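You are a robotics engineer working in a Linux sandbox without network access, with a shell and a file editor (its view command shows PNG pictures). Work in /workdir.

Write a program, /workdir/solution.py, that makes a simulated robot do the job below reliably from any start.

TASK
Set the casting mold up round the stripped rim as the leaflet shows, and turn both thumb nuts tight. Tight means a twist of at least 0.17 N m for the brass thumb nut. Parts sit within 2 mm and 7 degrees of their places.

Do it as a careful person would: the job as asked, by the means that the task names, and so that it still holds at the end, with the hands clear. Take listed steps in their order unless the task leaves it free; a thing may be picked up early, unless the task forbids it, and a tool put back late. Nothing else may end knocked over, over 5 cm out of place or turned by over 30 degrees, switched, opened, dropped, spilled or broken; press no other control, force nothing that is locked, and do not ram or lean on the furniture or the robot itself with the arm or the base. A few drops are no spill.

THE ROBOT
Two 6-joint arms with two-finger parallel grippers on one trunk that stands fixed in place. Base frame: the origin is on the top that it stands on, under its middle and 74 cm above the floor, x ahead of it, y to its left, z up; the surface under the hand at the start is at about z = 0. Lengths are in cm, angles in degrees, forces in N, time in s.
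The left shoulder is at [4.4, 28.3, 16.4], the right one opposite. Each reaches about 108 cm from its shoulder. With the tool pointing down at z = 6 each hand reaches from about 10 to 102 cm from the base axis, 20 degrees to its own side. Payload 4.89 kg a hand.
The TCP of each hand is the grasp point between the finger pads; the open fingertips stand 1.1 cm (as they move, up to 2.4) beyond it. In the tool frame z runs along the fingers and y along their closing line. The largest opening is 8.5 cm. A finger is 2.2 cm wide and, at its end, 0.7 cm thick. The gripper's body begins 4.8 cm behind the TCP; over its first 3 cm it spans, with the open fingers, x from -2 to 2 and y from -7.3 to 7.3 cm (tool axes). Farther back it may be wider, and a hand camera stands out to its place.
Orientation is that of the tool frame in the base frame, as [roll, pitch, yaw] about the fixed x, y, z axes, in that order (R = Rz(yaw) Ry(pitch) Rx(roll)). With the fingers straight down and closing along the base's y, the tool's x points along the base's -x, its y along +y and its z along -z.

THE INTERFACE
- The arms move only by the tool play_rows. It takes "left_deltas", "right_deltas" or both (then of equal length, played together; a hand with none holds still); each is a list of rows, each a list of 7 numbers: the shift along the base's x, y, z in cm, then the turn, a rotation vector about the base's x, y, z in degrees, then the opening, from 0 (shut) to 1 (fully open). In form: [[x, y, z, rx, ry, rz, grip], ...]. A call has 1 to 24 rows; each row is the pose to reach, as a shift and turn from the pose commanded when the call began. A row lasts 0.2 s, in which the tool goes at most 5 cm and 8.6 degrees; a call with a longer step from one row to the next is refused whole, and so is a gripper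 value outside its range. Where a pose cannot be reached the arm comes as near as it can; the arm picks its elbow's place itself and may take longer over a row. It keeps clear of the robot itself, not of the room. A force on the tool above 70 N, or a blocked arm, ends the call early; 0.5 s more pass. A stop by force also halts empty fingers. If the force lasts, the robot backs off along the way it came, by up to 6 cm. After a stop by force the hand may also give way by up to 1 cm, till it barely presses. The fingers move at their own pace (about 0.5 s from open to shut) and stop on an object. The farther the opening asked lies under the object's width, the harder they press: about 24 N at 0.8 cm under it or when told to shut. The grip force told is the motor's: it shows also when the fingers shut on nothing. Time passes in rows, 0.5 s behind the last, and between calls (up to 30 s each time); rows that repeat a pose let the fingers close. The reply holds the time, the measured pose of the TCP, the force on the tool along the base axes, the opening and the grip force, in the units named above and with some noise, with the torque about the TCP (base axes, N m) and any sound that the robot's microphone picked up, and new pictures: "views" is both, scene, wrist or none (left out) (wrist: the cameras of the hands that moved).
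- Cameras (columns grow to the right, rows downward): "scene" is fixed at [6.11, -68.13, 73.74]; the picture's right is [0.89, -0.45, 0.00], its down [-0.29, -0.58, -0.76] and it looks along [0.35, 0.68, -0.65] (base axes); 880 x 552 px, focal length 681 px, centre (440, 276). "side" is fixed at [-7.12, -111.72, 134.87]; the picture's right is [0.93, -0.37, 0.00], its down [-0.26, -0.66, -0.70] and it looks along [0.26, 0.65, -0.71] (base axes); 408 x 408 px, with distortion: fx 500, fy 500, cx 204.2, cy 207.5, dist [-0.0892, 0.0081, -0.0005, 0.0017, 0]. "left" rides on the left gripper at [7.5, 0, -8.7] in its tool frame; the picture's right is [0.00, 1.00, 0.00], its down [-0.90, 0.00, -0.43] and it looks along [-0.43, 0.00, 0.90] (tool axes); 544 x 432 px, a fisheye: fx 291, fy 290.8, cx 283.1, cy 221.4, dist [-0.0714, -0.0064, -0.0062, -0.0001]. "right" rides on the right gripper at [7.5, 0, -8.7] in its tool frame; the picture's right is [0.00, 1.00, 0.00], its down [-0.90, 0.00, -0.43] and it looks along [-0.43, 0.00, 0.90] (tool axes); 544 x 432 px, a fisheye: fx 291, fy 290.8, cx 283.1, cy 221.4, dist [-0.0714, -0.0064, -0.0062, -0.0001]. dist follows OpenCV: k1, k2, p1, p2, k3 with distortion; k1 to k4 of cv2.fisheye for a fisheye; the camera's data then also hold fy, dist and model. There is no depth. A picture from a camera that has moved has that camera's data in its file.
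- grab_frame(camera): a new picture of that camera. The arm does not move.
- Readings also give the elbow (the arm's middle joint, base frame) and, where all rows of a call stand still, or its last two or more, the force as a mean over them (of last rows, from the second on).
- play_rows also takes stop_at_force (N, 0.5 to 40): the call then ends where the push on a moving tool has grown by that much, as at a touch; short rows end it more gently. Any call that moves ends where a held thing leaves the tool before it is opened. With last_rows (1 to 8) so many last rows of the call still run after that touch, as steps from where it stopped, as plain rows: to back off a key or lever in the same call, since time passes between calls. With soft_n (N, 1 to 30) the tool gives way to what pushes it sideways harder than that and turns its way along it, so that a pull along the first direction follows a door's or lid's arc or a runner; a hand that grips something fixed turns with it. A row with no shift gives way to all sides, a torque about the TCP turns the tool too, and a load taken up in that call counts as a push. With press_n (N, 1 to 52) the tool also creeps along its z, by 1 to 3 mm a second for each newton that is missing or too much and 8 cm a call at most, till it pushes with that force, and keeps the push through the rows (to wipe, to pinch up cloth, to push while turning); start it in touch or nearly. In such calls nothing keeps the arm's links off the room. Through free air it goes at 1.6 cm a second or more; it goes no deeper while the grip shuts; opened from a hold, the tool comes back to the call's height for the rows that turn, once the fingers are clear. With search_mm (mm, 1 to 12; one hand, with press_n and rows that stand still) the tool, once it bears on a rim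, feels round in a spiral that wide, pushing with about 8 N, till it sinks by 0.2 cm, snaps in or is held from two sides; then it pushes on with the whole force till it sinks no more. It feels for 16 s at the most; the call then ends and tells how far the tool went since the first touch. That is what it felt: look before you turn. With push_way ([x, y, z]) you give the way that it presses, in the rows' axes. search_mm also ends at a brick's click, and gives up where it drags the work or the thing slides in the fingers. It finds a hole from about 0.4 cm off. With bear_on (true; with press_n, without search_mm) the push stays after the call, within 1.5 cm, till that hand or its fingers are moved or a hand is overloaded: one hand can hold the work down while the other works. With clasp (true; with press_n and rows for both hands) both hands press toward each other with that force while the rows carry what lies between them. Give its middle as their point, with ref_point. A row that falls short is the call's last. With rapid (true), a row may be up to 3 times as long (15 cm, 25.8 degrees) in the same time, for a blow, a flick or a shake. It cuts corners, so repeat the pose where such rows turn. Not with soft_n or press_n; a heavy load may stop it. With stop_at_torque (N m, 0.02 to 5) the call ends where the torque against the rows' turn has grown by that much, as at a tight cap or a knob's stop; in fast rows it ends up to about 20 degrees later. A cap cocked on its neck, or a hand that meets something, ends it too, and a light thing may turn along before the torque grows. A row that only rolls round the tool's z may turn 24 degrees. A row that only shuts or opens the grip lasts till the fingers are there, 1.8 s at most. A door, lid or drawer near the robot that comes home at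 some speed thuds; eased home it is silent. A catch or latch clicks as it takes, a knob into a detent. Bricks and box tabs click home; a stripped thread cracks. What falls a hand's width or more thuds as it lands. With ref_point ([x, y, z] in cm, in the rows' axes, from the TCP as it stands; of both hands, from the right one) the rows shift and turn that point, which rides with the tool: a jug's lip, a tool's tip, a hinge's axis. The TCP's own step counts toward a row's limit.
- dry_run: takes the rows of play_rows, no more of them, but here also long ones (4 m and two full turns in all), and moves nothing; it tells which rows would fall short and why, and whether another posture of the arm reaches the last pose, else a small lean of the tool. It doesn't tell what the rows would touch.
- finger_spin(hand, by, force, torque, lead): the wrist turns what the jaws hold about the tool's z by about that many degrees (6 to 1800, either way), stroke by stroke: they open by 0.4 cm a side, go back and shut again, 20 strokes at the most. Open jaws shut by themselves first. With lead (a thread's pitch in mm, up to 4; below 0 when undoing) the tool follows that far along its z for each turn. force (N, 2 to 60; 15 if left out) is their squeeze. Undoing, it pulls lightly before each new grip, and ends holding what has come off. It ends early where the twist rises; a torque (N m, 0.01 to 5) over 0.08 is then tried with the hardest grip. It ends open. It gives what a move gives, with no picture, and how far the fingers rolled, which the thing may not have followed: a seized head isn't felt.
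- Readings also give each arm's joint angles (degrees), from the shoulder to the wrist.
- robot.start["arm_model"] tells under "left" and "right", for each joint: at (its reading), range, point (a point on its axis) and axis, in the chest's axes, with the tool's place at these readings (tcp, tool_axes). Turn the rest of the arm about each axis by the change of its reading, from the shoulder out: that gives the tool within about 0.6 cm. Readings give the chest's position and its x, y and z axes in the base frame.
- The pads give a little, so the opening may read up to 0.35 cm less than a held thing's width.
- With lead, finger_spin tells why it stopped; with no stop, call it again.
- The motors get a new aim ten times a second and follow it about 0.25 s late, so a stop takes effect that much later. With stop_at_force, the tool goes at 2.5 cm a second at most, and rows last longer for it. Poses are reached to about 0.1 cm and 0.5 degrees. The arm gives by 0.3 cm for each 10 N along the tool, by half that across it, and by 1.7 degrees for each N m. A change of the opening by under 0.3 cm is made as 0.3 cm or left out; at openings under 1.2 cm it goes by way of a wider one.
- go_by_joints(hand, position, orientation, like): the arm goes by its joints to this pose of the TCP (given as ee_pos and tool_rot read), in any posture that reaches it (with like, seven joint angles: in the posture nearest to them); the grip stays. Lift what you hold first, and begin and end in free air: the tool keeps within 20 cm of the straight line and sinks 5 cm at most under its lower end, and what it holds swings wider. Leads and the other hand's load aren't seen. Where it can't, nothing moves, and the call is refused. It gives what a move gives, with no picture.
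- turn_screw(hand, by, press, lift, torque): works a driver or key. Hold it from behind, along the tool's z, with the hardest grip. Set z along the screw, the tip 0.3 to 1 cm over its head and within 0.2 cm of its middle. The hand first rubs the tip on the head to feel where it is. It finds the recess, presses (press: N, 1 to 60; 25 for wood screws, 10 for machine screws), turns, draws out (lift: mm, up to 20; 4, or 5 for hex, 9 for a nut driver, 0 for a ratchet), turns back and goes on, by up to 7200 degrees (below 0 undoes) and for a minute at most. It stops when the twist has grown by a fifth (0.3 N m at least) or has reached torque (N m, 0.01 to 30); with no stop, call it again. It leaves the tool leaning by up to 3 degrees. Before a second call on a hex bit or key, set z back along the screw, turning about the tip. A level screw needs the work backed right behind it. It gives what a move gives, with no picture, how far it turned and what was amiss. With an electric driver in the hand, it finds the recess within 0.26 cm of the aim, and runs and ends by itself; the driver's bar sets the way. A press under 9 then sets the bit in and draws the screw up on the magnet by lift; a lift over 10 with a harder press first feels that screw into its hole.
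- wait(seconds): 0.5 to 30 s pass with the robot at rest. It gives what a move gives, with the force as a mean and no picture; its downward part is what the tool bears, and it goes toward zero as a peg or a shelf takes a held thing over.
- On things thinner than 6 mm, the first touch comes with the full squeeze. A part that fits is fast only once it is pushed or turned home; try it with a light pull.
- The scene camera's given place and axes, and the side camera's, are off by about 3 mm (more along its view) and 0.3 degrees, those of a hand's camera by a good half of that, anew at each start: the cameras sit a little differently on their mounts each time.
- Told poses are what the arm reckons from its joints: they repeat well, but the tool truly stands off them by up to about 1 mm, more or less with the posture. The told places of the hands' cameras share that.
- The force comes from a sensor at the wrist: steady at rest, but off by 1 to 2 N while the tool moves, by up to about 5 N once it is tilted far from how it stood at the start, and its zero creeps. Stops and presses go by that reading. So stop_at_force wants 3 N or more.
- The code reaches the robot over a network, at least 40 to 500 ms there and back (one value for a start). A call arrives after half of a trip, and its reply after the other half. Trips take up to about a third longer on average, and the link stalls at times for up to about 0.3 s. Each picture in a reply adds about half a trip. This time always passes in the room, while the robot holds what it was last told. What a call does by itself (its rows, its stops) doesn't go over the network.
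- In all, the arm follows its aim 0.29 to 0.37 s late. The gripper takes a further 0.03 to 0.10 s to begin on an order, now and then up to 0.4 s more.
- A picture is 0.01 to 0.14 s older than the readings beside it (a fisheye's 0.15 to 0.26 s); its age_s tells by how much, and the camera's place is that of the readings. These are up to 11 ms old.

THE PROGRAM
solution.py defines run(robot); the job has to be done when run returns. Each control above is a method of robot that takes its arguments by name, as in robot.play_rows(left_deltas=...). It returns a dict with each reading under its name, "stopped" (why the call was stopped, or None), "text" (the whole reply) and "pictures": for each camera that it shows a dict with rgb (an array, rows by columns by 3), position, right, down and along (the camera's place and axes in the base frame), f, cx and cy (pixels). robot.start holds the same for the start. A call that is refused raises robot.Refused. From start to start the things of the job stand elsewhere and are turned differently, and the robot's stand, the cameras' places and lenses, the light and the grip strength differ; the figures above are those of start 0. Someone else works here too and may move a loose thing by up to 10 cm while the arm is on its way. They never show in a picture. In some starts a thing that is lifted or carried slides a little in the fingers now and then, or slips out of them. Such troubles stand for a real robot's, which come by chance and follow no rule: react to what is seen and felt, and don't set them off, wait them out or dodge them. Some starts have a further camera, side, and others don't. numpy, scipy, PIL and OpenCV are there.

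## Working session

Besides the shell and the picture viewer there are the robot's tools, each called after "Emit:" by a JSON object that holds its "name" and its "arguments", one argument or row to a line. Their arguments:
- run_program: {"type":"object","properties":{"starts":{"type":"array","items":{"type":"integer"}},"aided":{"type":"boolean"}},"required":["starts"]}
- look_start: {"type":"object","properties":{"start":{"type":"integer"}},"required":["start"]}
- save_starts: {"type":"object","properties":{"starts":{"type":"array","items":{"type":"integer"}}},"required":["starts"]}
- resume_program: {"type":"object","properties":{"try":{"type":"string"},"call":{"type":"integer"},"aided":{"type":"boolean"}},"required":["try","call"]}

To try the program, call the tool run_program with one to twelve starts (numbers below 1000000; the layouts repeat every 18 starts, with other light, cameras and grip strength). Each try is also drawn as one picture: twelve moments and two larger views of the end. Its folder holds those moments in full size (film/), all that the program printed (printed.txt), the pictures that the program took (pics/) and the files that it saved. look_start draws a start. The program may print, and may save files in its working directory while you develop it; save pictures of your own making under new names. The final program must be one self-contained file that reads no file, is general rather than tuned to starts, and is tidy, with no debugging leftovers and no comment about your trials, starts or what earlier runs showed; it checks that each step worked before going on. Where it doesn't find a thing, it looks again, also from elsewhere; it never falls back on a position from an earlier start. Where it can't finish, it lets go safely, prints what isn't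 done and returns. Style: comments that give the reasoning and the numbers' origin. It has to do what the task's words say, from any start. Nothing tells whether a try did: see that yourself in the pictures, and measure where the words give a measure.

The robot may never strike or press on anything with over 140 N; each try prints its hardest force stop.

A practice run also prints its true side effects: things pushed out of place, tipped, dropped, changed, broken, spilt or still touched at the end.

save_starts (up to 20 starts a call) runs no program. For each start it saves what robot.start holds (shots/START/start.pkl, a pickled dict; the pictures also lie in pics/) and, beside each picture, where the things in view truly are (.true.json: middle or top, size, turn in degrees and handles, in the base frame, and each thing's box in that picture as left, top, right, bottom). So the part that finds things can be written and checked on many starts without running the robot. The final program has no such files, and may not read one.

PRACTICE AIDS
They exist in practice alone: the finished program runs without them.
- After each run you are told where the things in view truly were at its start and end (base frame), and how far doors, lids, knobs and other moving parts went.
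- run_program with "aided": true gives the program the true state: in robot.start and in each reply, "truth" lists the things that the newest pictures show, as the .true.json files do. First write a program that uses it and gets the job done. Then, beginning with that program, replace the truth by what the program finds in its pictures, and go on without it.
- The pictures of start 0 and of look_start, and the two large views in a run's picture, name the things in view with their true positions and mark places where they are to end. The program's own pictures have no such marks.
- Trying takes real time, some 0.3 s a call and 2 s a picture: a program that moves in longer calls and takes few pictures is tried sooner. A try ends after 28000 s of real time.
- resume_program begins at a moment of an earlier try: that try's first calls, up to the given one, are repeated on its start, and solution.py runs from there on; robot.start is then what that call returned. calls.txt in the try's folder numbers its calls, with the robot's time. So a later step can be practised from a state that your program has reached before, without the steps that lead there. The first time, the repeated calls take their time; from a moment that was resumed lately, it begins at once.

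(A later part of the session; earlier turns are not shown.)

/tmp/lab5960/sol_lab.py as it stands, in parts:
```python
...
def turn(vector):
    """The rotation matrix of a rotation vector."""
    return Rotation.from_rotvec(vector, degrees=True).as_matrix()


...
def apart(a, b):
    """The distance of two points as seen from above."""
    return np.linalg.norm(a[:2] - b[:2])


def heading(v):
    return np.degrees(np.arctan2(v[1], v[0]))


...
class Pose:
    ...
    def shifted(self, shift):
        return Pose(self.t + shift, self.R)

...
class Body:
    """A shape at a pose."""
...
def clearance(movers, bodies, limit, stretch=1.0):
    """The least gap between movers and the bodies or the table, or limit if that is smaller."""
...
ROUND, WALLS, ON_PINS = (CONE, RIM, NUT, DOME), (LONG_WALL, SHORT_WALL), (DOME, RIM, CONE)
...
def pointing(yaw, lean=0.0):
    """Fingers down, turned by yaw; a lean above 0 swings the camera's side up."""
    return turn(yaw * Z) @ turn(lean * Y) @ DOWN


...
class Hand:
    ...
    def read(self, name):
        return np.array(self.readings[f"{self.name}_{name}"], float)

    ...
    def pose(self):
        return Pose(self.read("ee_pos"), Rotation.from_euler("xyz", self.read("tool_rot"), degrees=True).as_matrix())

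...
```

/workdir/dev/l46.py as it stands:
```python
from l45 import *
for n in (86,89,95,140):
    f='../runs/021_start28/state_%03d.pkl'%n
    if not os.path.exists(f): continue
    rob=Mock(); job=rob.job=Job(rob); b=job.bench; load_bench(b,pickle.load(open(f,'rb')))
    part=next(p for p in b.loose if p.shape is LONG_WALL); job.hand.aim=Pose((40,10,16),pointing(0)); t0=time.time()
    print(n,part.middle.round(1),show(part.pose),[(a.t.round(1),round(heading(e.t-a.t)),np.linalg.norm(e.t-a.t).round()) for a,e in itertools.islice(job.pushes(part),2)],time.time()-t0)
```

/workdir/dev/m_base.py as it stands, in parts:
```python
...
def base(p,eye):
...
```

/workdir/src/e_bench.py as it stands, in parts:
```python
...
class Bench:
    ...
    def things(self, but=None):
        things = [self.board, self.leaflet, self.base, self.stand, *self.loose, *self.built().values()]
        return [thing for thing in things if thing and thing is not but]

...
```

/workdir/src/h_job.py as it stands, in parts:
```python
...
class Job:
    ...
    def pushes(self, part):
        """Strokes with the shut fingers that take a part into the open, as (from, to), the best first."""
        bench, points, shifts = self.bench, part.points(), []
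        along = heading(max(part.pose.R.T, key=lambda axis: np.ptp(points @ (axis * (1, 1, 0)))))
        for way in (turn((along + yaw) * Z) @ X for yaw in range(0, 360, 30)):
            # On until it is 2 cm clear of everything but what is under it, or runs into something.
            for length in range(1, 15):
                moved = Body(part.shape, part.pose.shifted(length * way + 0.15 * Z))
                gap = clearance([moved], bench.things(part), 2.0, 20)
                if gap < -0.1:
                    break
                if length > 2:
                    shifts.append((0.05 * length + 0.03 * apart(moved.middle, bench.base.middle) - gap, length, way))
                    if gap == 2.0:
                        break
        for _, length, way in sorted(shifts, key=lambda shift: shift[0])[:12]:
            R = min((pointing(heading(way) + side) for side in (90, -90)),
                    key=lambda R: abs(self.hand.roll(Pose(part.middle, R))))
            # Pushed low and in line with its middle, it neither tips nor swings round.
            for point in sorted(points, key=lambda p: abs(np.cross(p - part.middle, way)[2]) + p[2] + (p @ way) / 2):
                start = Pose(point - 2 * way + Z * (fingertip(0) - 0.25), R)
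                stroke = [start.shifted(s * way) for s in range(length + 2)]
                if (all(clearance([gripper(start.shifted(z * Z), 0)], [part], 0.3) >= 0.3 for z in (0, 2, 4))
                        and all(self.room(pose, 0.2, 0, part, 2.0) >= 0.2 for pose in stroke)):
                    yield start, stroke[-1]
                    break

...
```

```bash
cd /workdir/dev; python3 - <<'E'
s=open('../src/h_job.py').read()
a=s.index('        for way in (turn((along + yaw)'); b=s.index('            R = min((pointing(heading(way)')
s=s[:a]+'''        for yaw in range(0, 360, 30):
            way, ends = turn((along + yaw) * Z) @ X, []
            for length in range(1, 15):
                moved = Body(part.shape, part.pose.shifted(length * way + 0.15 * Z))
                gap = clearance([moved], bench.things(part), 2.0, 20)       # what is under it doesn't count
                if gap < -0.1:
                    break
                # A flat side that is pushed aslant goes its own way.
                aslant = yaw % 90 > 0 and part.shape not in ROUND
                ends.append((0.05 * length + 0.03 * apart(moved.middle, bench.base.middle) + 2 * aslant - gap, length))
            shifts += [(*min(ends[2:]), way)] if ends[2:] else []
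        for _, length, way in sorted(shifts, key=lambda shift: shift[0]):
'''+s[b:]
open('../src/h_job.py','w').write(s)
E
python3 l46.py; (timeout 500 python3 l45.py lie 4,8 30 > /tmp/a.txt &  timeout 500 python3 l45.py lean 7 25 > /tmp/b.txt; wait); cat /tmp/a.txt /tmp/b.txt; grep -n "view 10[7-9]\|view 11[0-4]" -A7 ../runs/021_start29/printed.txt | cut -c1-200 | head -40
```

```text
89 [31.7 -2.1  1.5] (29.61 -2.07 0.80 | 71.5 0.0 89.6) [(array([31.8,  4.8,  3.4]), -90, np.float64(4.0)), (array([31.7, -8.9,  3.4]), 90, np.float64(14.0))] 0.4512474536895752
95 [30.9 -3.1  0.9] (33.07 -3.10 0.87 | -90.0 0.0 89.9) [(array([30.9,  3.7,  3.2]), -90, np.float64(4.0)), (array([ 30.9, -10. ,   3.3]), 90, np.float64(4.0))] 0.439969539642334
140 [30.6 -6.2  0.9] (32.83 -6.18 0.87 | -90.0 -0.0 90.1) [(array([ 30.6, -13. ,   3.2]), 90, np.float64(4.0)), (array([30.6,  0.7,  3.3]), -90, np.float64(4.0))] 0.43340253829956055
4 cone lie [('10B', 11), ('B', 9), ('0B', 7), ('210B', 3)]
   nudge [30.  -1.5  0.9] (32.16 -1.51 0.87 | 90.0 0.0 -89.2) from [30.1 -8.4  3.3] heading 91 length 4 t 0.5
8 long wall lie [('10B', 25), ('210B', 4), ('N', 1)]
   nudge [50.4  9.3  2.4] (48.91 8.96 0.80 | 45.0 0.0 100.9) from [51.2 16.1  5.8] heading -109 length 8 t 0.5
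   nudge [50.3 -3.2  2.3] (48.69 -3.52 0.81 | 49.0 0.0 99.7) from [ 50.1 -10.2   3.5] heading 100 length 11 t 0.3
   nudge [31.1  6.7  1.7] (29.20 6.01 0.85 | -67.0 0.0 -71.1) from [35.1  7.7  4.5] heading -161 length 4 t 0.1
   nudge [ 38.1 -18.6   1.6] (36.14 -17.88 0.86 | -71.0 0.0 -111.1) from [ 41.9 -12.8   4.5] heading -111 length 4 t 0.2
   nudge [ 46.1 -13.1   2. ] (47.85 -12.39 0.83 | -59.0 0.0 111.2) from [43.7 -6.6  4.3] heading -69 length 4 t 0.1
   nudge [32.7  8.2  1.6] (33.85 9.86 0.85 | 69.0 -0.0 -34.2) from [30.6  4.6  4.3] heading 56 length 4 t 0.3
   nudge [ 31.4 -10.5   2.1] (30.14 -11.68 0.82 | 53.0 0.0 133.9) from [ 36.2 -15.4   4.3] heading 134 length 8 t 0.2
   nudge [44.4  2.   2.1] (46.11 2.50 0.82 | 53.0 0.0 -75.0) from [43.8  9.   3.1] heading -75 length 10 t 0.2
   nudge [ 30.8 -12.8   1.6] (29.90 -14.66 0.86 | -71.0 0.0 -26.4) from [ 36.8 -16.2   3.3] heading 154 length 7 t 0.2
   fail !stuck [ 44.5 -14.3   2. ] (43.92 -16.04 0.83 | -59.0 0.0 -19.1)
   nudge [ 50.4 -18.3   2.4] (48.96 -17.92 0.78 | 41.0 -0.0 76.1) from [ 51.  -25.2   5.7] heading 106 length 9 t 0.2
   nudge [28.8 -8.   1.7] (27.77 -9.76 0.85 | 67.0 0.0 150.9) from [30.5 -4.3  4.5] heading -119 length 4 t 0.3
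   nudge [ 34.2 -15.7   1.6] (32.60 -16.90 0.85 | 69.0 0.0 126.5) from [ 37.  -22.2   3.4] heading 126 length 14 t 0.2
7 long wall lean [('N', 12), ('210B', 4), ('0B', 4), ('B', 2), ('10B', 2), ('!stuck', 1)]
161:== 11 nut clock 874.7 view 108 cpu 41
162-  base 109 (38.11 -3.82 0.57 | -0.0 -0.0 -89.0) 0.76
163-  find 109 NUT guesses 2 ['1.36/0.84 t1', '1.36/0.84 t1']
164-  find 109 LONG_WALL guesses 21 ['1.05/0.70free t169', '1.03/0.63free t12']
165-  part (38.25 -10.87 7.59 | 0.6 -1.9 -89.1) over seat 0.61
166-  spin 1050.0 None (38.24 -10.78 10.12 | 179.6 -0.1 -15.6) 3.72
167-  spin 900.0 None (38.25 -10.79 9.96 | -179.8 0.2 -16.2) 3.72
168-  spin 567.0 it turns too hard, or the strokes slip, at about 0.54 N m (38.20 -10.81 9.79 | -179.9 -0.4 111.8) 3.69
--
170:== 8 long wall clock 1134.9 view 111 cpu 45
171-  base 112 (38.05 -3.86 0.59 | 0.0 0.0 -89.4) 0.72
172-  find 112 LONG_WALL guesses 2 ['1.22/0.85 t1']
173-  base 115 (38.06 -3.87 0.61 | -0.0 0.0 -89.5) 0.82
174-  find 115 LONG_WALL guesses 2 ['1.26/0.91 t1', '1.20/0.83 t1']
175-  part (34.77 -3.94 2.03 | 0.0 -1.0 -89.3) over seat 0.21
176-== 11 nut clock 1147.8 view 117 cpu 46
177-  base 118 (38.06 -3.87 0.60 | 0.0 -0.0 -89.5) 0.80
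```

```bash
cd /workdir; ls runs/021_start29/ | grep -v "^v[0-9]\|^state" ; ls runs/021_start29/film | head -20; python3 -c "
from PIL import Image
im=Image.open('runs/021_start29/film.png'); print(im.size)"
```

```text
calls.txt
film
film.png
pics
printed.txt
solution.py
trace.txt
00_0s.png
01_36s.png
02_89s.png
03_131s.png
04_202s.png
05_285s.png
06_439s.png
07_767s.png
08_1014s.png
09_1228s.png
10_1603s.png
11_1781s.png
(1280, 1000)
```

View /workdir/runs/021_start29/film.png

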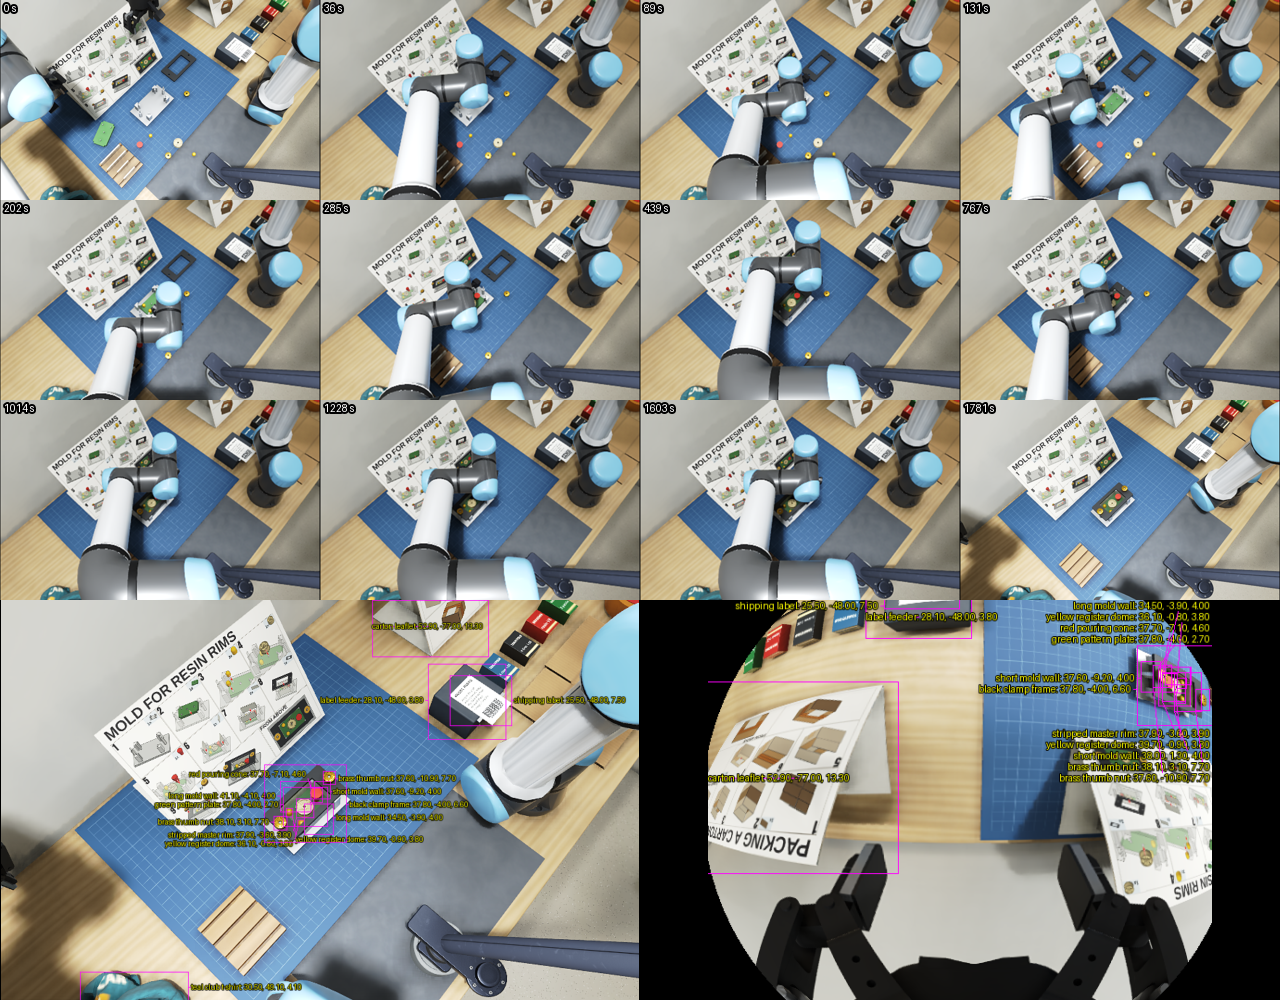

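```bash
cd /workdir; for d in runs/019_start{0,6,12,15} runs/021_start{26,29}; do echo "$d: $(python3 - $d <<'E'
import sys
out=[];step=None;last={}
for l in open(sys.argv[1]+'/printed.txt'):
    if l.startswith('=='): step=int(l.split()[1])
    if l.startswith('  base'):
        v=l.split('(')[1].split(')')[0].replace('|','').split(); last[step]=(float(v[0]),float(v[1]),float(v[5]))
print(' '.join('%d:%.2f,%.2f,%.1f'%(k,*v) for k,v in last.items() if k in (0,4,6,8,9,10,11)))
E
)"; done; grep -h finger_spin runs/021_start26/trace.txt runs/019_start0/trace.txt | cut -c1-300
```

```text
runs/019_start0: 0:38.26,-3.98,-90.0 4:38.24,-3.98,-90.1 6:38.26,-3.98,-90.0 8:38.25,-3.97,-90.0 9:38.26,-3.98,-90.0 10:38.13,-3.89,-88.8 11:38.13,-3.94,-89.2
runs/019_start6: 0:38.31,-4.05,-90.1 4:38.34,-4.02,-90.1 6:38.34,-4.02,-90.1 8:38.32,-4.02,-90.1 9:38.34,-4.02,-90.1 10:38.21,-3.94,-89.3 11:38.20,-3.98,-89.5
runs/019_start12: 0:38.25,-3.95,-90.0 4:38.26,-3.99,-90.0 6:38.27,-3.93,-89.8 8:38.26,-3.94,-89.9 9:38.20,-3.92,-89.8 10:38.14,-3.86,-89.1 11:38.10,-3.87,-89.3
runs/019_start15: 0:38.25,-3.98,-90.1 4:38.28,-3.99,-90.2 6:38.29,-3.99,-90.1 8:38.26,-4.01,-90.1 9:38.27,-3.99,-90.1 10:38.12,-3.83,-88.8 11:38.08,-3.89,-89.2
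runs/021_start26: 0:38.23,-4.03,-89.9 4:38.24,-4.02,-89.9 6:38.21,-4.02,-89.9 8:38.20,-4.00,-89.6 9:38.23,-4.01,-89.6 10:38.13,-3.91,-88.8 11:38.05,-3.97,-89.2
runs/021_start29: 0:38.27,-3.99,-90.0 4:38.28,-3.98,-90.0 6:38.30,-3.98,-90.0 8:38.06,-3.87,-89.5 9:38.26,-3.96,-90.0 10:38.14,-3.79,-88.9 11:37.77,-3.88,-91.9
264 825.2 left finger_spin {'hand': 'left', 'by': 1080, 'lead': 1.0, 'torque': 0.25} (38.19 3.06 10.21 | 179.9 0.7 -4.7) 3.73 [-0.2 -0.1  0. ] ['fingers rolled: 1050.0', 'strokes: 7']
265 887.1 left finger_spin {'hand': 'left', 'by': 1080, 'lead': 1.0, 'torque': 0.25} (38.11 3.05 10.04 | -179.1 0.3 -4.6) 3.73 [ 0.2 -1.4  0.8] ['fingers rolled: 900.0', 'strokes: 6']
266 921.8 left finger_spin {'hand': 'left', 'by': 1080, 'lead': 1.0, 'torque': 0.25} (38.02 3.09 9.92 | 179.7 -0.6 173.8) 3.65 [ 0.5 -1.4 -0.2] ['fingers rolled: 225.0', 'strokes: 4', 'stopped: the twist at the wrist rose to the torque asked for']
287 1035.6 left finger_spin {'hand': 'left', 'by': 1080, 'lead': 1.0, 'torque': 0.25} (38.26 -10.91 10.25 | 179.8 -0.1 -16.3) 3.75 [ 0.4 -1.2 -0.5] ['fingers rolled: 1050.0', 'strokes: 7']
288 1098.3 left finger_spin {'hand': 'left', 'by': 1080, 'lead': 1.0, 'torque': 0.25} (38.22 -10.93 10.06 | -179.7 0.7 -15.9) 3.75 [ 0.1 -0.7 -0.9] ['fingers rolled: 900.0', 'strokes: 6']
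289 1133.3 left finger_spin {'hand': 'left', 'by': 1080, 'lead': 1.0, 'torque': 0.25} (38.19 -10.91 9.99 | -179.7 -0.4 157.9) 3.75 [ 0.8 -1.5  0.2] ['fingers rolled: 225.0', 'strokes: 4', 'stopped: the twist at the wrist rose to the torque asked for']
180 536.1 left finger_spin {'hand': 'left', 'by': 1080, 'lead': 1.0, 'torque': 0.25} (38.15 3.04 10.25 | 179.2 0.1 -4.3) 3.75 [-0.3 -0.1 -0.1] ['fingers rolled: 1050.0', 'strokes: 7']
181 598.1 left finger_spin {'hand': 'left', 'by': 1080, 'lead': 1.0, 'torque': 0.25} (38.07 3.09 10.02 | 179.4 0.3 -4.0) 3.75 [ 0.  -0.3  0. ] ['fingers rolled: 900.0', 'strokes: 6']
182 667.5 left finger_spin {'hand': 'left', 'by': 1080, 'lead': 1.0, 'torque': 0.25} (37.96 3.07 9.87 | 179.9 -0.7 -126.4) 3.69 [-0.4 -0.1  0.1] ['fingers rolled: 447.0', 'strokes: 8', 'stopped: the twist at the wrist rose to the torque asked for']
204 782.0 left finger_spin {'hand': 'left', 'by': 1080, 'lead': 1.0, 'torque': 0.25} (38.23 -10.87 10.27 | 179.1 -0.2 -15.6) 3.75 [-0.3 -0.2  0. ] ['fingers rolled: 1050.0', 'strokes: 7']
205 845.0 left finger_spin {'hand': 'left', 'by': 1080, 'lead': 1.0, 'torque': 0.25} (38.24 -10.88 10.02 | 178.8 -0.1 -15.1) 3.75 [-0.5 -0.6 -0.2] ['fingers rolled: 900.0', 'strokes: 6']
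206 913.4 left finger_spin {'hand': 'left', 'by': 1080, 'lead': 1.0, 'torque': 0.25} (38.21 -10.89 9.89 | -179.5 -1.2 -126.2) 3.69 [-0.3 -0.1 -0.2] ['fingers rolled: 447.0', 'strokes: 8', 'stopped: the twist at the wrist rose to the torque asked for']
```

```bash
cd /workdir; ls; cat build.sh; wc -l src/*.py
```

```text
build.sh
dev
pics
runs
shots
solution.py
src
start0
#!/bin/bash
# usage: build.sh exp <file> | dev ['python lines'] | final
cd /workdir
case $1 in
 exp) cat src/[0a-y]_*.py src/z_debug.py $2 > solution.py;;
 dev) (cat src/[0a-y]_*.py src/z_debug.py; echo "$2") > solution.py;;
 final) cat src/[0a-y]_*.py | grep -v '# DEBUG$' > solution.py;;
esac
python3 -c "import ast;ast.parse(open('solution.py').read())" && wc -l solution.py
   274 src/a_geometry.py
   242 src/b_parts.py
   158 src/c_vision.py
   186 src/d_finding.py
   239 src/e_bench.py
   154 src/f_hands.py
    92 src/g_holds.py
   471 src/h_job.py
    88 src/z_debug.py
  1904 total
```

```bash
cd /workdir; cat src/h_job.py
```

```text
# ---------------------------------------------------------------------------
# The job. One hand works at a time; the other is swung out of its way.
# ---------------------------------------------------------------------------

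# From 29 cm up a camera covers about 30 by 60 cm, so these stops show each place three times or more.
SURVEY = (40, 22), (28, 12), (38, 2), (28, -10), (40, -16), (36, -32), (28, -24)
TWIST = 0.25        # N m; half as much again as the 0.17 that is asked
PITCH = 1.0         # mm, of the M6 studs
TRIES = 14          # looks at one part; each leads to one move with it


class Job:
    def __init__(self, robot):
        readings = dict(robot.start)
        self.hand, self.idle = Hand(robot, "left", readings), Hand(robot, "right", readings)
        self.bench = Bench()
        self.load = None        # the held part, with its pose in the tool's axes
        self.hold = None        # how it was taken
        self.failed = []        # the tool's poses in which taking a part went wrong
        self.twisted = {}       # for each nut that is on its thread, whether the wrist felt it go tight

    # --- Moving and looking ------------------------------------------------------

    def room(self, pose, limit, opening, but=None, stretch=1.0, load=None):
        """The clearance of hand, wrist and load with the tool at that pose."""
        movers = [gripper(pose, opening), self.hand.wrist(pose)]
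        movers += [Body(load.shape, pose @ load.pose)] if load else []
        sides = self.bench.sides if angle(pose.R[:, 2], -Z) > 20 else []
        return clearance(movers, self.bench.things(but) + sides, limit, stretch)

    def route(self, goal):
        """Up, across and down, no higher than it takes to pass 1.5 cm clear of everything."""
        hand = self.hand
        if apart(goal.t, hand.aim.t) < 0.5 and np.linalg.norm(turn_vector(goal.R @ hand.aim.R.T)) < 4:
            return (goal,)
        opening = hand.width if self.load else max(hand.width, hand.opening)
        for height in (*np.arange(goal.t[2], HIGH, 1.0), HIGH):
            corners = hand.aim.at_height(max(height, hand.aim.t[2])), goal.at_height(height)
            poses = corners[0], *hand.way(*corners, 2.0)
            if all(self.room(pose, 1.5, opening, load=self.load) >= 1.5 for pose in poses[::-1]):
                break
        return *corners, goal

    def look_from(self, pose):
        """Take a picture from that pose, or from the nearest that is free and in reach."""
        hand = self.hand
        inward = ((35, 0, 0) - pose.t) * (1, 1, 0)
        for share in (0, 0.1, 0.2, 0.35, 0.5):
            there = hand.reachable(pose.shifted(share * inward))
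            while self.bench.base and there.t[2] < HIGH and self.room(there, 2.0, FULL_OPEN) < 2.0:
                there = there.shifted(Z)
            if hand.reaches(there):
                return hand.look(*(self.route(there) if self.bench.base else [there]))
        raise Trouble(f"the {hand.name} hand can't get there to look")

    def look_at(self, body, turned=0):
        """Three pictures from a triangle over the body, so that no edge lies along all lines between them."""
        hand = self.hand
        hand.opening = FULL_OPEN
        roll = np.clip(hand.roll(hand.aim), -100, 100)
        yaw = hand.bearing(body.middle) + roll - np.copysign(turned, roll)
        above = Pose(body.middle, pointing(yaw)).at_height(max(body.points()[:, 2].max() + 7, 11))
        poses = [above @ Pose((x, y, 0)) for x, y in ((0, -7), (-8, 0), (0, 7))]
        if apart(poses[2].t, hand.aim.t) < apart(poses[0].t, hand.aim.t):
            poses.reverse()
        return [self.look_from(pose) for pose in poses]

    def change_hands(self):
        self.hand.swing_to(PARKED)
        self.hand, self.idle = self.idle, self.hand
        self.hand.swing_to(0)

    # --- Getting to know the table -------------------------------------------------

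    def survey(self):
        hand, bench = self.hand, self.bench
        hand.opening = FULL_OPEN
        hand.move(hand.aim.at_height(max(hand.aim.t[2], 29)))
        views = [self.look_from(Pose((x, y, 29), pointing(0))) for x, y in SURVEY]
        bench.find_fixtures(views)
        if not hand.mount:
            self.calibrate()
            for view in views:
                view.pose = view.told @ hand.mount
            bench.find_fixtures(views)
        if CONFIG.get("survey only"): raise Stop  # DEBUG
        bench.find_parts(views)
        log_bench(bench)  # DEBUG

    def calibrate(self):
        """The camera may sit 0.2 cm off its told place. Seen with the hand turned five ways, the base must stay
        where it is, and that tells the error. Each picture is fitted before the next, so none starts far off."""
        hand, bench, views, mount = self.hand, self.bench, [], Pose()
        hand.opening = FULL_OPEN
        base, others = Body(BASE, bench.base.pose), bench.things(bench.base)
        sight = turn(-(CAMERA_TILT - 5) * Y) @ Z        # a little over the fingers
        for yaw, lean in ((0, 0), (50, 0), (-60, 0), (-90, 25), (-130, -15)):
            R = pointing(hand.side * yaw, lean)
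            views.append(self.look_from(Pose(base.pose(3 * Z) - R @ (CAMERA_AT + 22 * sight), R)))
            for view in views:
                view.pose = view.told @ mount
            # The board's height is known, and tells how far the camera sits along its view.
            base.pose = levelled(base.pose).at_height(BOARD_THICK)
            mount = mount @ fit(views, [base], [FLAT * (1, 1, 0.02, 1, 1, 1)], others, WIDE,
                                view_slack=ARM, mount_slack=MOUNT)
        share = support(views, base, others).share
        log("mount", hand.name, show(mount), show(base.pose), "%.2f" % share)  # DEBUG
        if share < FOUND:
            bench.stale = True
            raise Trouble(f"the {hand.name} camera could not be checked on the base")
        hand.mount, bench.base = mount, base

    def candidate(self, step):
        """The loose part to use for a step: of two alike the nearer, which may also be in the other's way."""
        bench, shape = self.bench, STEPS[step][0]
        if bench.stale or not any(part.shape is shape for part in bench.loose):
            self.survey()
        parts = [part for part in bench.loose if part.shape is shape]
        if not parts:
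            bench.refuted = []
            raise Trouble("it is nowhere in sight")
        return min(parts, key=lambda part: apart(part.middle, bench.seat(step).middle))

    def inspect(self, step, part):
        """Look at a part from close by, and follow it if it has rolled on or been moved."""
        bench, shape, misses = self.bench, part.shape, 0
        for _ in range(4):
            if self.hand.distance(part.middle) < NEAREST + 0.5:
                self.change_hands()
            if not self.hand.mount:
                self.calibrate()
            views = self.look_at(part, 70 * misses)
            at_mold = bench.base.distance(part.middle[None] * (1, 1, 0) + Z, 2) < 2
            if at_mold:
                bench.measure(views, bench.loose, ARM)
            seats = [bench.seat(step, height) for height in (0, 0.6) if at_mold]
            bench.loose.remove(part)
            found = bench.find(shape, views, around(part.middle, 12 + shape.size[0] / 2),
                               [(seats, SEATED), ([part], FREE)])
            # On its side, the rim hardly shows its faces from above; it keeps the way round that it had.
            if found and shape is RIM and 60 < found.pose.tilt < 120 and found.pose.R[:, 2] @ part.pose.R[:, 2] < -0.7:
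                found, = flipped(found, [180 * X])
            misses += not found
            if misses == 2:
                break
            bench.loose.append(found or part)
            if found and apart(found.middle, part.middle) < 2.5:
                if at_mold:
                    bench.review(views)
                return found
            part = found or part
        bench.refuted.append((shape, part.middle))
        bench.stale = True
        raise Trouble("it is not where it was seen")

    # --- Picking up and putting down ---------------------------------------------------

    def approach(self, hold):
        """From where the hand comes down: with the fingertips over the part, sliding past the faces to be gripped."""
        closing = hold.tool.R[:, 1]
        up = unit(Z - closing * closing[2])
        lowest = hold.tool(Z * fingertip(hold.width))[2] - np.abs(hold.tool.R[2, :2]) @ (1.1, hold.width / 2 + 1)
        return hold.tool.shifted(up * max(hold.part.points()[:, 2].max() + 0.6 - lowest, 1) / up[2])

    def usable(self, holds, part, least=0.1):
        """The holds with room for the hand, each with the opening to come with; the roomiest and best first.
        Under the fingertips a quarter of the gap will do."""
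        hand, rated = self.hand, []
        for hold in holds[:400]:
            if abs(hand.roll(hold.tool)) > 160:
                continue
            for spare in (1.0, 0.5):
                opening = opening_for(hold.width, spare)
                gap = min(self.room(hold.tool, 0.5, width, part, 4.0) for width in (opening, hold.width))
                if gap > least:
                    break
            else:
                continue
            way = hand.way(hold.tool, self.approach(hold), 1.2)
            if (clearance([gripper(hold.tool, hold.width + 0.5)], [part or hold.part], 0.1) > 0.05
                    and all(self.room(pose, 0.2, opening, part) > least for pose in way)):
                tried = sum(np.linalg.norm(pose(2 * (Y + Z)) - hold.tool(2 * (Y + Z))) < 0.7 for pose in self.failed)
                turning = abs(hand.roll(hold.tool) - hand.roll(hand.aim)) / 4000
                rated.append((hold.drawback - gap - 0.6 * spare + tried + turning, hold, opening))
            if len(rated) == 24:
                break
        return [rest for _, *rest in sorted(rated, key=lambda entry: entry[0])]

    def first_in_reach(self, holds, part, least=0.1):
        return next(((hold, opening) for hold, opening in self.usable(holds, part, least)[:8]
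                     if self.hand.reaches(self.approach(hold), hold.tool)), None)

    def choose_hold(self, part):
        """The hold that gets the part furthest on. In a tight place the fingers may have to brush past things."""
        for least, holds in ((least, holds) for least in (0.1, -0.2) for holds in ways_on(part)):
            if choice := self.first_in_reach(holds, part, least):
                return choice

    def pushes(self, part):
        """Strokes with the shut fingers that take a part into the open, as (from, to), the best first."""
        bench, points, shifts = self.bench, part.points(), []
        along = heading(max(part.pose.R.T, key=lambda axis: np.ptp(points @ (axis * (1, 1, 0)))))
        for yaw in range(0, 360, 30):
            way, ends = turn((along + yaw) * Z) @ X, []
            for length in range(1, 15):
                moved = Body(part.shape, part.pose.shifted(length * way + 0.15 * Z))
                gap = clearance([moved], bench.things(part), 2.0, 20)       # what is under it doesn't count
                if gap < -0.1:
                    break
                # A flat side that is pushed aslant goes its own way.
                aslant = yaw % 90 > 0 and part.shape not in ROUND
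                ends.append((0.05 * length + 0.03 * apart(moved.middle, bench.base.middle) + 2 * aslant - gap, length))
            shifts += [(*min(ends[2:]), way)] if ends[2:] else []
        for _, length, way in sorted(shifts, key=lambda shift: shift[0]):
            R = min((pointing(heading(way) + side) for side in (90, -90)),
                    key=lambda R: abs(self.hand.roll(Pose(part.middle, R))))
            # Pushed low and in line with its middle, it neither tips nor swings round.
            for point in sorted(points, key=lambda p: abs(np.cross(p - part.middle, way)[2]) + p[2] + (p @ way) / 2):
                start = Pose(point - 2 * way + Z * (fingertip(0) - 0.25), R)
                stroke = [start.shifted(s * way) for s in range(length + 2)]
                if (all(clearance([gripper(start.shifted(z * Z), 0)], [part], 0.3) >= 0.3 for z in (0, 2, 4))
                        and all(self.room(pose, 0.2, 0, part, 2.0) >= 0.2 for pose in stroke)):
                    yield start, stroke[-1]
                    break

    def nudge(self, part):
        """Push a part that can't be taken to where it can; one that leans on something then falls flat."""
        hand = self.hand
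        for start, end in self.pushes(part):
            over = start.at_height(part.points()[:, 2].max() + 1 + fingertip(0))
            if hand.reaches(over, start, end):
                log("  nudge", show(start), show(end))  # DEBUG
                hand.opening = 0
                hand.move(*self.route(over), settle=2)
                hand.feel((start, 0.3)) or hand.feel((end, 0.3))
                part.pose = part.pose.shifted((hand.aim.t - start.t) * (1, 1, 0))
                back = hand.aim.shifted(0.5 * unit(start.t - end.t))
                return hand.move(back, back.at_height(over.t[2]))
        if self.idle.distance(part.middle) > NEAREST + 0.5:
            self.change_hands()
        raise Trouble("the hand can't get at it")

    def pick(self, part, hold, opening):
        hand, approach = self.hand, self.approach(hold)
        self.failed.append(hold.tool)
        hand.opening = opening
        hand.move(*self.route(approach), settle=1)
        # A touch just short of the goal is the board's edge or the like under a fingertip; the hold is still good.
        if hand.feel((hold.tool, 0.3)) and np.linalg.norm(hand.pose.t - hold.tool.t) > (0.45 if part.shape in ROUND else 0.2):
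            hand.move(approach)
            raise Trouble("a finger met something on the way down")
        # 0.8 under the width gives the full grip, and on nothing the fingers don't swing down into the table.
        hand.set_opening(max(hold.width - 0.9, 0))
        log("  grip", hand.name, show(hand.pose), "width", hold.width, hand.width, hand.read("contact_force"), "up", hold.up)  # DEBUG
        # The pads square the part up and centre it between them; the rest of the hand's error stays.
        error = hand.pose.inv() @ hold.tool
        held = Pose(error.t * (1, 0, 1), turn(turn_vector(error.R) * Y)) @ hold.tool.inv() @ hold.part.pose
        # No part weighs 3 N, so one that takes 8 N to lift is caught in something.
        lifted = hand.aim.shifted(unit(approach.t - hold.tool.t))
        if abs(hand.width - hold.width) > 0.25 or (hand.feel((lifted, 0.4), force=8) and self.gripping(hold)):
            hand.set_opening(opening)
            hand.move(approach)
            raise Trouble("the fingers didn't get it")
        self.failed.pop()
        self.bench.loose.remove(part)
        self.load, self.hold = Body(part.shape, held), hold
        self.check_load()

    def gripping(self, hold):
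        return abs(self.hand.width - hold.width) < 0.3

    def check_load(self):
        if not self.gripping(self.hold):
            raise Trouble("it slipped out of the fingers")

    def let_go(self):
        """Open a little, note where the part is, and draw the fingers up clear of it."""
        hand = self.hand
        part = Body(self.load.shape, hand.pose @ self.load.pose)
        hand.set_opening(opening_for(self.hold.width, 0.6))
        self.load = None
        self.bench.loose.append(part)
        hand.move(self.approach(self.hold._replace(tool=hand.aim, part=part)).shifted(Z))

    def free_spots(self):
        """Places on the board, those in the open and near the hand first, 4 cm apart."""
        bench, hand = self.bench, self.hand
        spots = at_height(np.mgrid[TABLE[0]:TABLE[1], TABLE[2]:TABLE[3]].reshape(2, -1).T, 0)
        reach = np.linalg.norm(spots[:, :2] - hand.pivot, axis=1)
        spots = spots[(bench.board.shape.solids[0].distance(spots, 10) < -3.5) & (reach > 32) & (reach < 65)]
        gaps = np.min([solid.distance(thing.pose.inv()(spots + Z * thing.pose(solid.middle)[2]), 100)
                       for thing in bench.things(bench.board) for solid in thing.shape.solids], 0)
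        merits = np.minimum(gaps, 8) - 0.04 * np.linalg.norm(spots - hand.aim.t, axis=1)
        chosen = []
        for spot in spots[np.argsort(-merits)]:
            if len(chosen) < 14 and all(apart(spot, other) >= 4 for other in chosen):
                chosen.append(spot)
        return chosen

    def put_down(self, up):
        """Put the held part on a free spot of the board, with its direction up pointing up,
        and if possible turned so that the hand can take it on from there."""
        hand, load, bench = self.hand, self.load, self.bench
        R = hand.aim.R @ load.pose.R
        opening = opening_for(self.hold.width)
        turns = [turn(yaw * Z) @ swing(R @ up, Z) @ R for yaw in sorted(range(-150, 181, 30), key=abs)]
        rank = [tuple(other) for other in KINDS[load.shape].ups].index(tuple(up))
        for picky, spot, R in itertools.product((True, False), self.free_spots(), turns):
            part = resting(load.shape, R, spot, BOARD_THICK)
            goal = part.pose @ load.pose.inv()
            over = goal.shifted(1.5 * Z)
            if (abs(hand.roll(goal)) > 160 or clearance([part], bench.things(bench.board), 1.0, 2.0) < 1.0
                    or self.room(goal.shifted(0.6 * Z), 0.8, opening, bench.board) < 0.8
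                    or not hand.reaches(goal.shifted(5 * Z), goal)):
                continue
            if picky and not self.first_in_reach(next(itertools.islice(ways_on(part), rank, None))[:8], None):
                continue
            log("  put down", show(part.pose), "tool", show(goal), "picky", picky)  # DEBUG
            hand.move(*self.route(over))
            self.check_load()
            # Slowly at the end: it may hang lower than it was taken, and a fingertip may touch first.
            hand.feel((goal.shifted(0.8 * Z), 0.2), (goal.shifted(-0.3 * Z), 0.06), force=3)
            log("  touched at %.2f" % (hand.pose.t[2] - goal.t[2]), hand.width, hand.read("contact_force"))  # DEBUG
            return self.let_go()
        raise Trouble("there is no room to put it down")

    # --- Building ------------------------------------------------------------------------

    def tool_at(self, step, yaw):
        """The tool's pose with the held part in its seat, turned by yaw."""
        return self.bench.seat(step).pose @ level(0, 0, 0, yaw) @ self.load.pose.inv()

    def choose_yaw(self, step):
        """How to turn the part in its seat so that the fingers have room, and hide least of the base."""
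        hand, shape, options = self.hand, self.load.shape, []
        for yaw in ANY if shape in ROUND else (0,) if shape is PLATE else (0, 180):
            pose = self.tool_at(step, yaw).shifted(Z * (KINDS[shape].rest + 0.15))
            gap = min(self.room(pose, 0.5, opening, stretch=4.0) for opening in (hand.width, opening_for(hand.width)))
            drawback = (0.005 * apart(pose(CAMERA_AT), self.bench.base.middle) + 10 * (abs(hand.roll(pose)) > 160)
                        + abs(hand.roll(pose) - hand.roll(hand.aim)) / 4000)
            options.append((drawback - gap, yaw))
        return min(options)[1]

    def line_up(self, step, yaw):
        """Hold the part 1.2 cm over where it would first touch. One picture then shows both the base and how the
        part sits in the fingers, in which it may have slid down. Returns the tool's pose at the seat."""
        hand, shape = self.hand, self.load.shape
        for _ in range(3):
            hover = self.tool_at(step, yaw).shifted(Z * (KINDS[shape].entry + 1.2))
            view = hand.look(*self.route(hover))
            self.check_load()
            parts = [Body(shape, hand.pose @ self.load.pose.shifted(slid * Z)) for slid in (0, 0.35, 0.7, 1.05)]
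            # The pads leave it no play across them; it can only shift and swing between them.
            for part in parts:
                fit([view], [part], [np.array([0.06, 0.04, 0.15, 0.2, 1.2, 0.3])], (), FINE, hand.pose.R)
            supports = [support([view], part) for part in parts]
            best = np.argmax([found.margin + 2 * (k == 0) for k, found in enumerate(supports)])
            before = self.load.middle  # DEBUG
            if supports[best].share > 0.4:
                self.load.pose = hand.pose.inv() @ parts[best].pose
            log("  in hand", view.number, (self.load.middle - before).round(2), "tilt %.1f" % (hand.pose @ self.load.pose).tilt, ["%d/%d" % found for found in supports])  # DEBUG
            self.bench.measure([view], [Body(shape, hand.pose @ self.load.pose), *self.bench.loose])
            goal = self.tool_at(step, yaw)
            if apart(goal.t, hover.t) < 0.3:
                return goal
        raise Trouble("it could not be lined up")

    def insert(self, step):
        """Lower the held part into its seat and let go. Its play is about 0.05 cm, no more than the arm's
        scatter, so where it catches on the way in, the hand feels round for the hole."""
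        hand, kind = self.hand, KINDS[self.load.shape]
        yaw = self.choose_yaw(step)
        for _ in range(2):
            goal = self.line_up(step, yaw)
            legs = [(kind.entry + 0.3, 0.2), (kind.entry - 0.35, 0.1), (kind.rest + 0.4, 0.3), (kind.rest - 0.3, 0.1)]
            hand.feel(*((goal.shifted(z * Z), pace) for z, pace in (legs if kind.entry - kind.rest > 1 else legs[::3])))
            short = lambda: hand.pose.t[2] - goal.t[2] - kind.rest
            log("  down", (goal.R.T @ (hand.pose.t - goal.t)).round(2), "short %.2f" % short(), show(hand.pose))  # DEBUG
            caught = short() < 0.2 or (self.gripping(self.hold) and hand.search())
            log("  search", (goal.R.T @ (hand.pose.t - goal.t)).round(2), "short %.2f" % short(), caught, hand.width) if "search" in LOG["last"] else 0  # DEBUG
            # Whether it really sits is seen afterwards.
            if caught or short() < max(0.35, (kind.entry - kind.rest) / 2) or not self.gripping(self.hold):
                return self.let_go()
            hand.move(hand.aim.at_height(goal.t[2] + kind.entry + 1.2))
        raise Trouble("it doesn't go into its place")

    def tighten(self, step, nut):
        """Run a nut down its stud, six turns, and on until the wrist feels the twist."""
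        hand, kind = self.hand, KINDS[NUT]
        at = self.bench.seat(step).pose.at_height(nut.pose.t[2] + kind.tip + fingertip(kind.width)).t
        grasp = Pose(at, pointing(hand.bearing(at)))
        hand.opening = opening_for(kind.width)
        hand.move(*self.route(grasp.shifted(2.5 * Z)), settle=1)
        if hand.feel((grasp, 0.3)):
            raise Trouble("a finger met something on the way down")
        # A call makes about three turns.
        for _ in range(4):
            reply = hand.call("finger_spin", hand=hand.name, by=1080, lead=PITCH, torque=TWIST)
            hand.aim, hand.opening = hand.pose, hand.width
            self.twisted[step] = "torque asked for" in reply["text"]
            log("  spin", reply["fingers rolled"], reply["stopped"], show(hand.pose), hand.width)  # DEBUG
            if self.twisted[step]:
                break
        hand.move(hand.aim.shifted(3 * Z))

    def advance(self, step):
        """Look at the step's part, and either find the step done or make the next move with it."""
        part = self.inspect(step, self.candidate(step))
        height, twisted = self.bench.over_seat(step, part), self.twisted.get(step)
        log("  part", show(part.pose), "over seat %.2f" % height)  # DEBUG
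        if height < 0.3 and (part.shape is not NUT or twisted):
            self.bench.accept(step, part)
        # A nut that was turned and hasn't gone down has missed its thread, and is put on afresh.
        # One that was felt to go tight must not be pulled at, whatever the pictures say.
        elif part.shape is NUT and (height < (0.9 if twisted is None else 0.3)
                                    or (twisted and apart(part.middle, self.bench.seat(step).middle) < 0.5)):
            self.tighten(step, part)
        elif choice := self.choose_hold(part):
            self.twisted.pop(step, None)
            self.pick(part, *choice)
            if self.hold.up is None:
                self.insert(step)
            else:
                self.put_down(self.hold.up)
        else:
            self.nudge(part)

    # --- The whole -------------------------------------------------------------------------

    def free_hand(self):
        """After trouble: put down what is still held, or note where it fell from, and get the hand up."""
        hand = self.hand
        if self.load and self.gripping(self.hold):
            part = Body(self.load.shape, hand.pose @ self.load.pose)
            ups = KINDS[part.shape].ups
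            self.put_down(ups[0] if self.hold.up is None else min(ups, key=lambda up: angle(part.pose.R @ up, Z)))
        elif self.load:
            self.bench.loose.append(Body(self.load.shape, hand.pose @ self.load.pose))
            self.load = None
        hand.move(hand.aim.at_height(max(hand.aim.t[2], 16)))

    def run(self):
        names = [KINDS[shape].name for shape, _ in STEPS]
        to_do = lambda: [step for step in range(len(STEPS)) if step not in self.bench.placed]
        tries, troubled = collections.Counter(), False
        log_start(self)  # DEBUG
        while to_do() and tries[step := to_do()[0]] < TRIES:
            tries[step] += 1
            try:
                log_step(self, step, names[step])  # DEBUG
                if troubled:
                    self.free_hand()
                self.idle.swing_to(PARKED)
                troubled = False
                self.advance(step)
            except Trouble as trouble:
                print(f"{names[step]}: {trouble}")
                troubled = True
        try:
            self.free_hand()
            log_end(self)  # DEBUG
            for hand in (self.hand, self.idle):
                hand.swing_to(0)
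        except Trouble as trouble:
            print(f"leaving the work: {trouble}")
        print("Not done: " + ", ".join(names[step] for step in to_do()) if to_do()
              else "The mold is set up and both nuts are tight.")


def run(robot):
    Job(robot).run()
```

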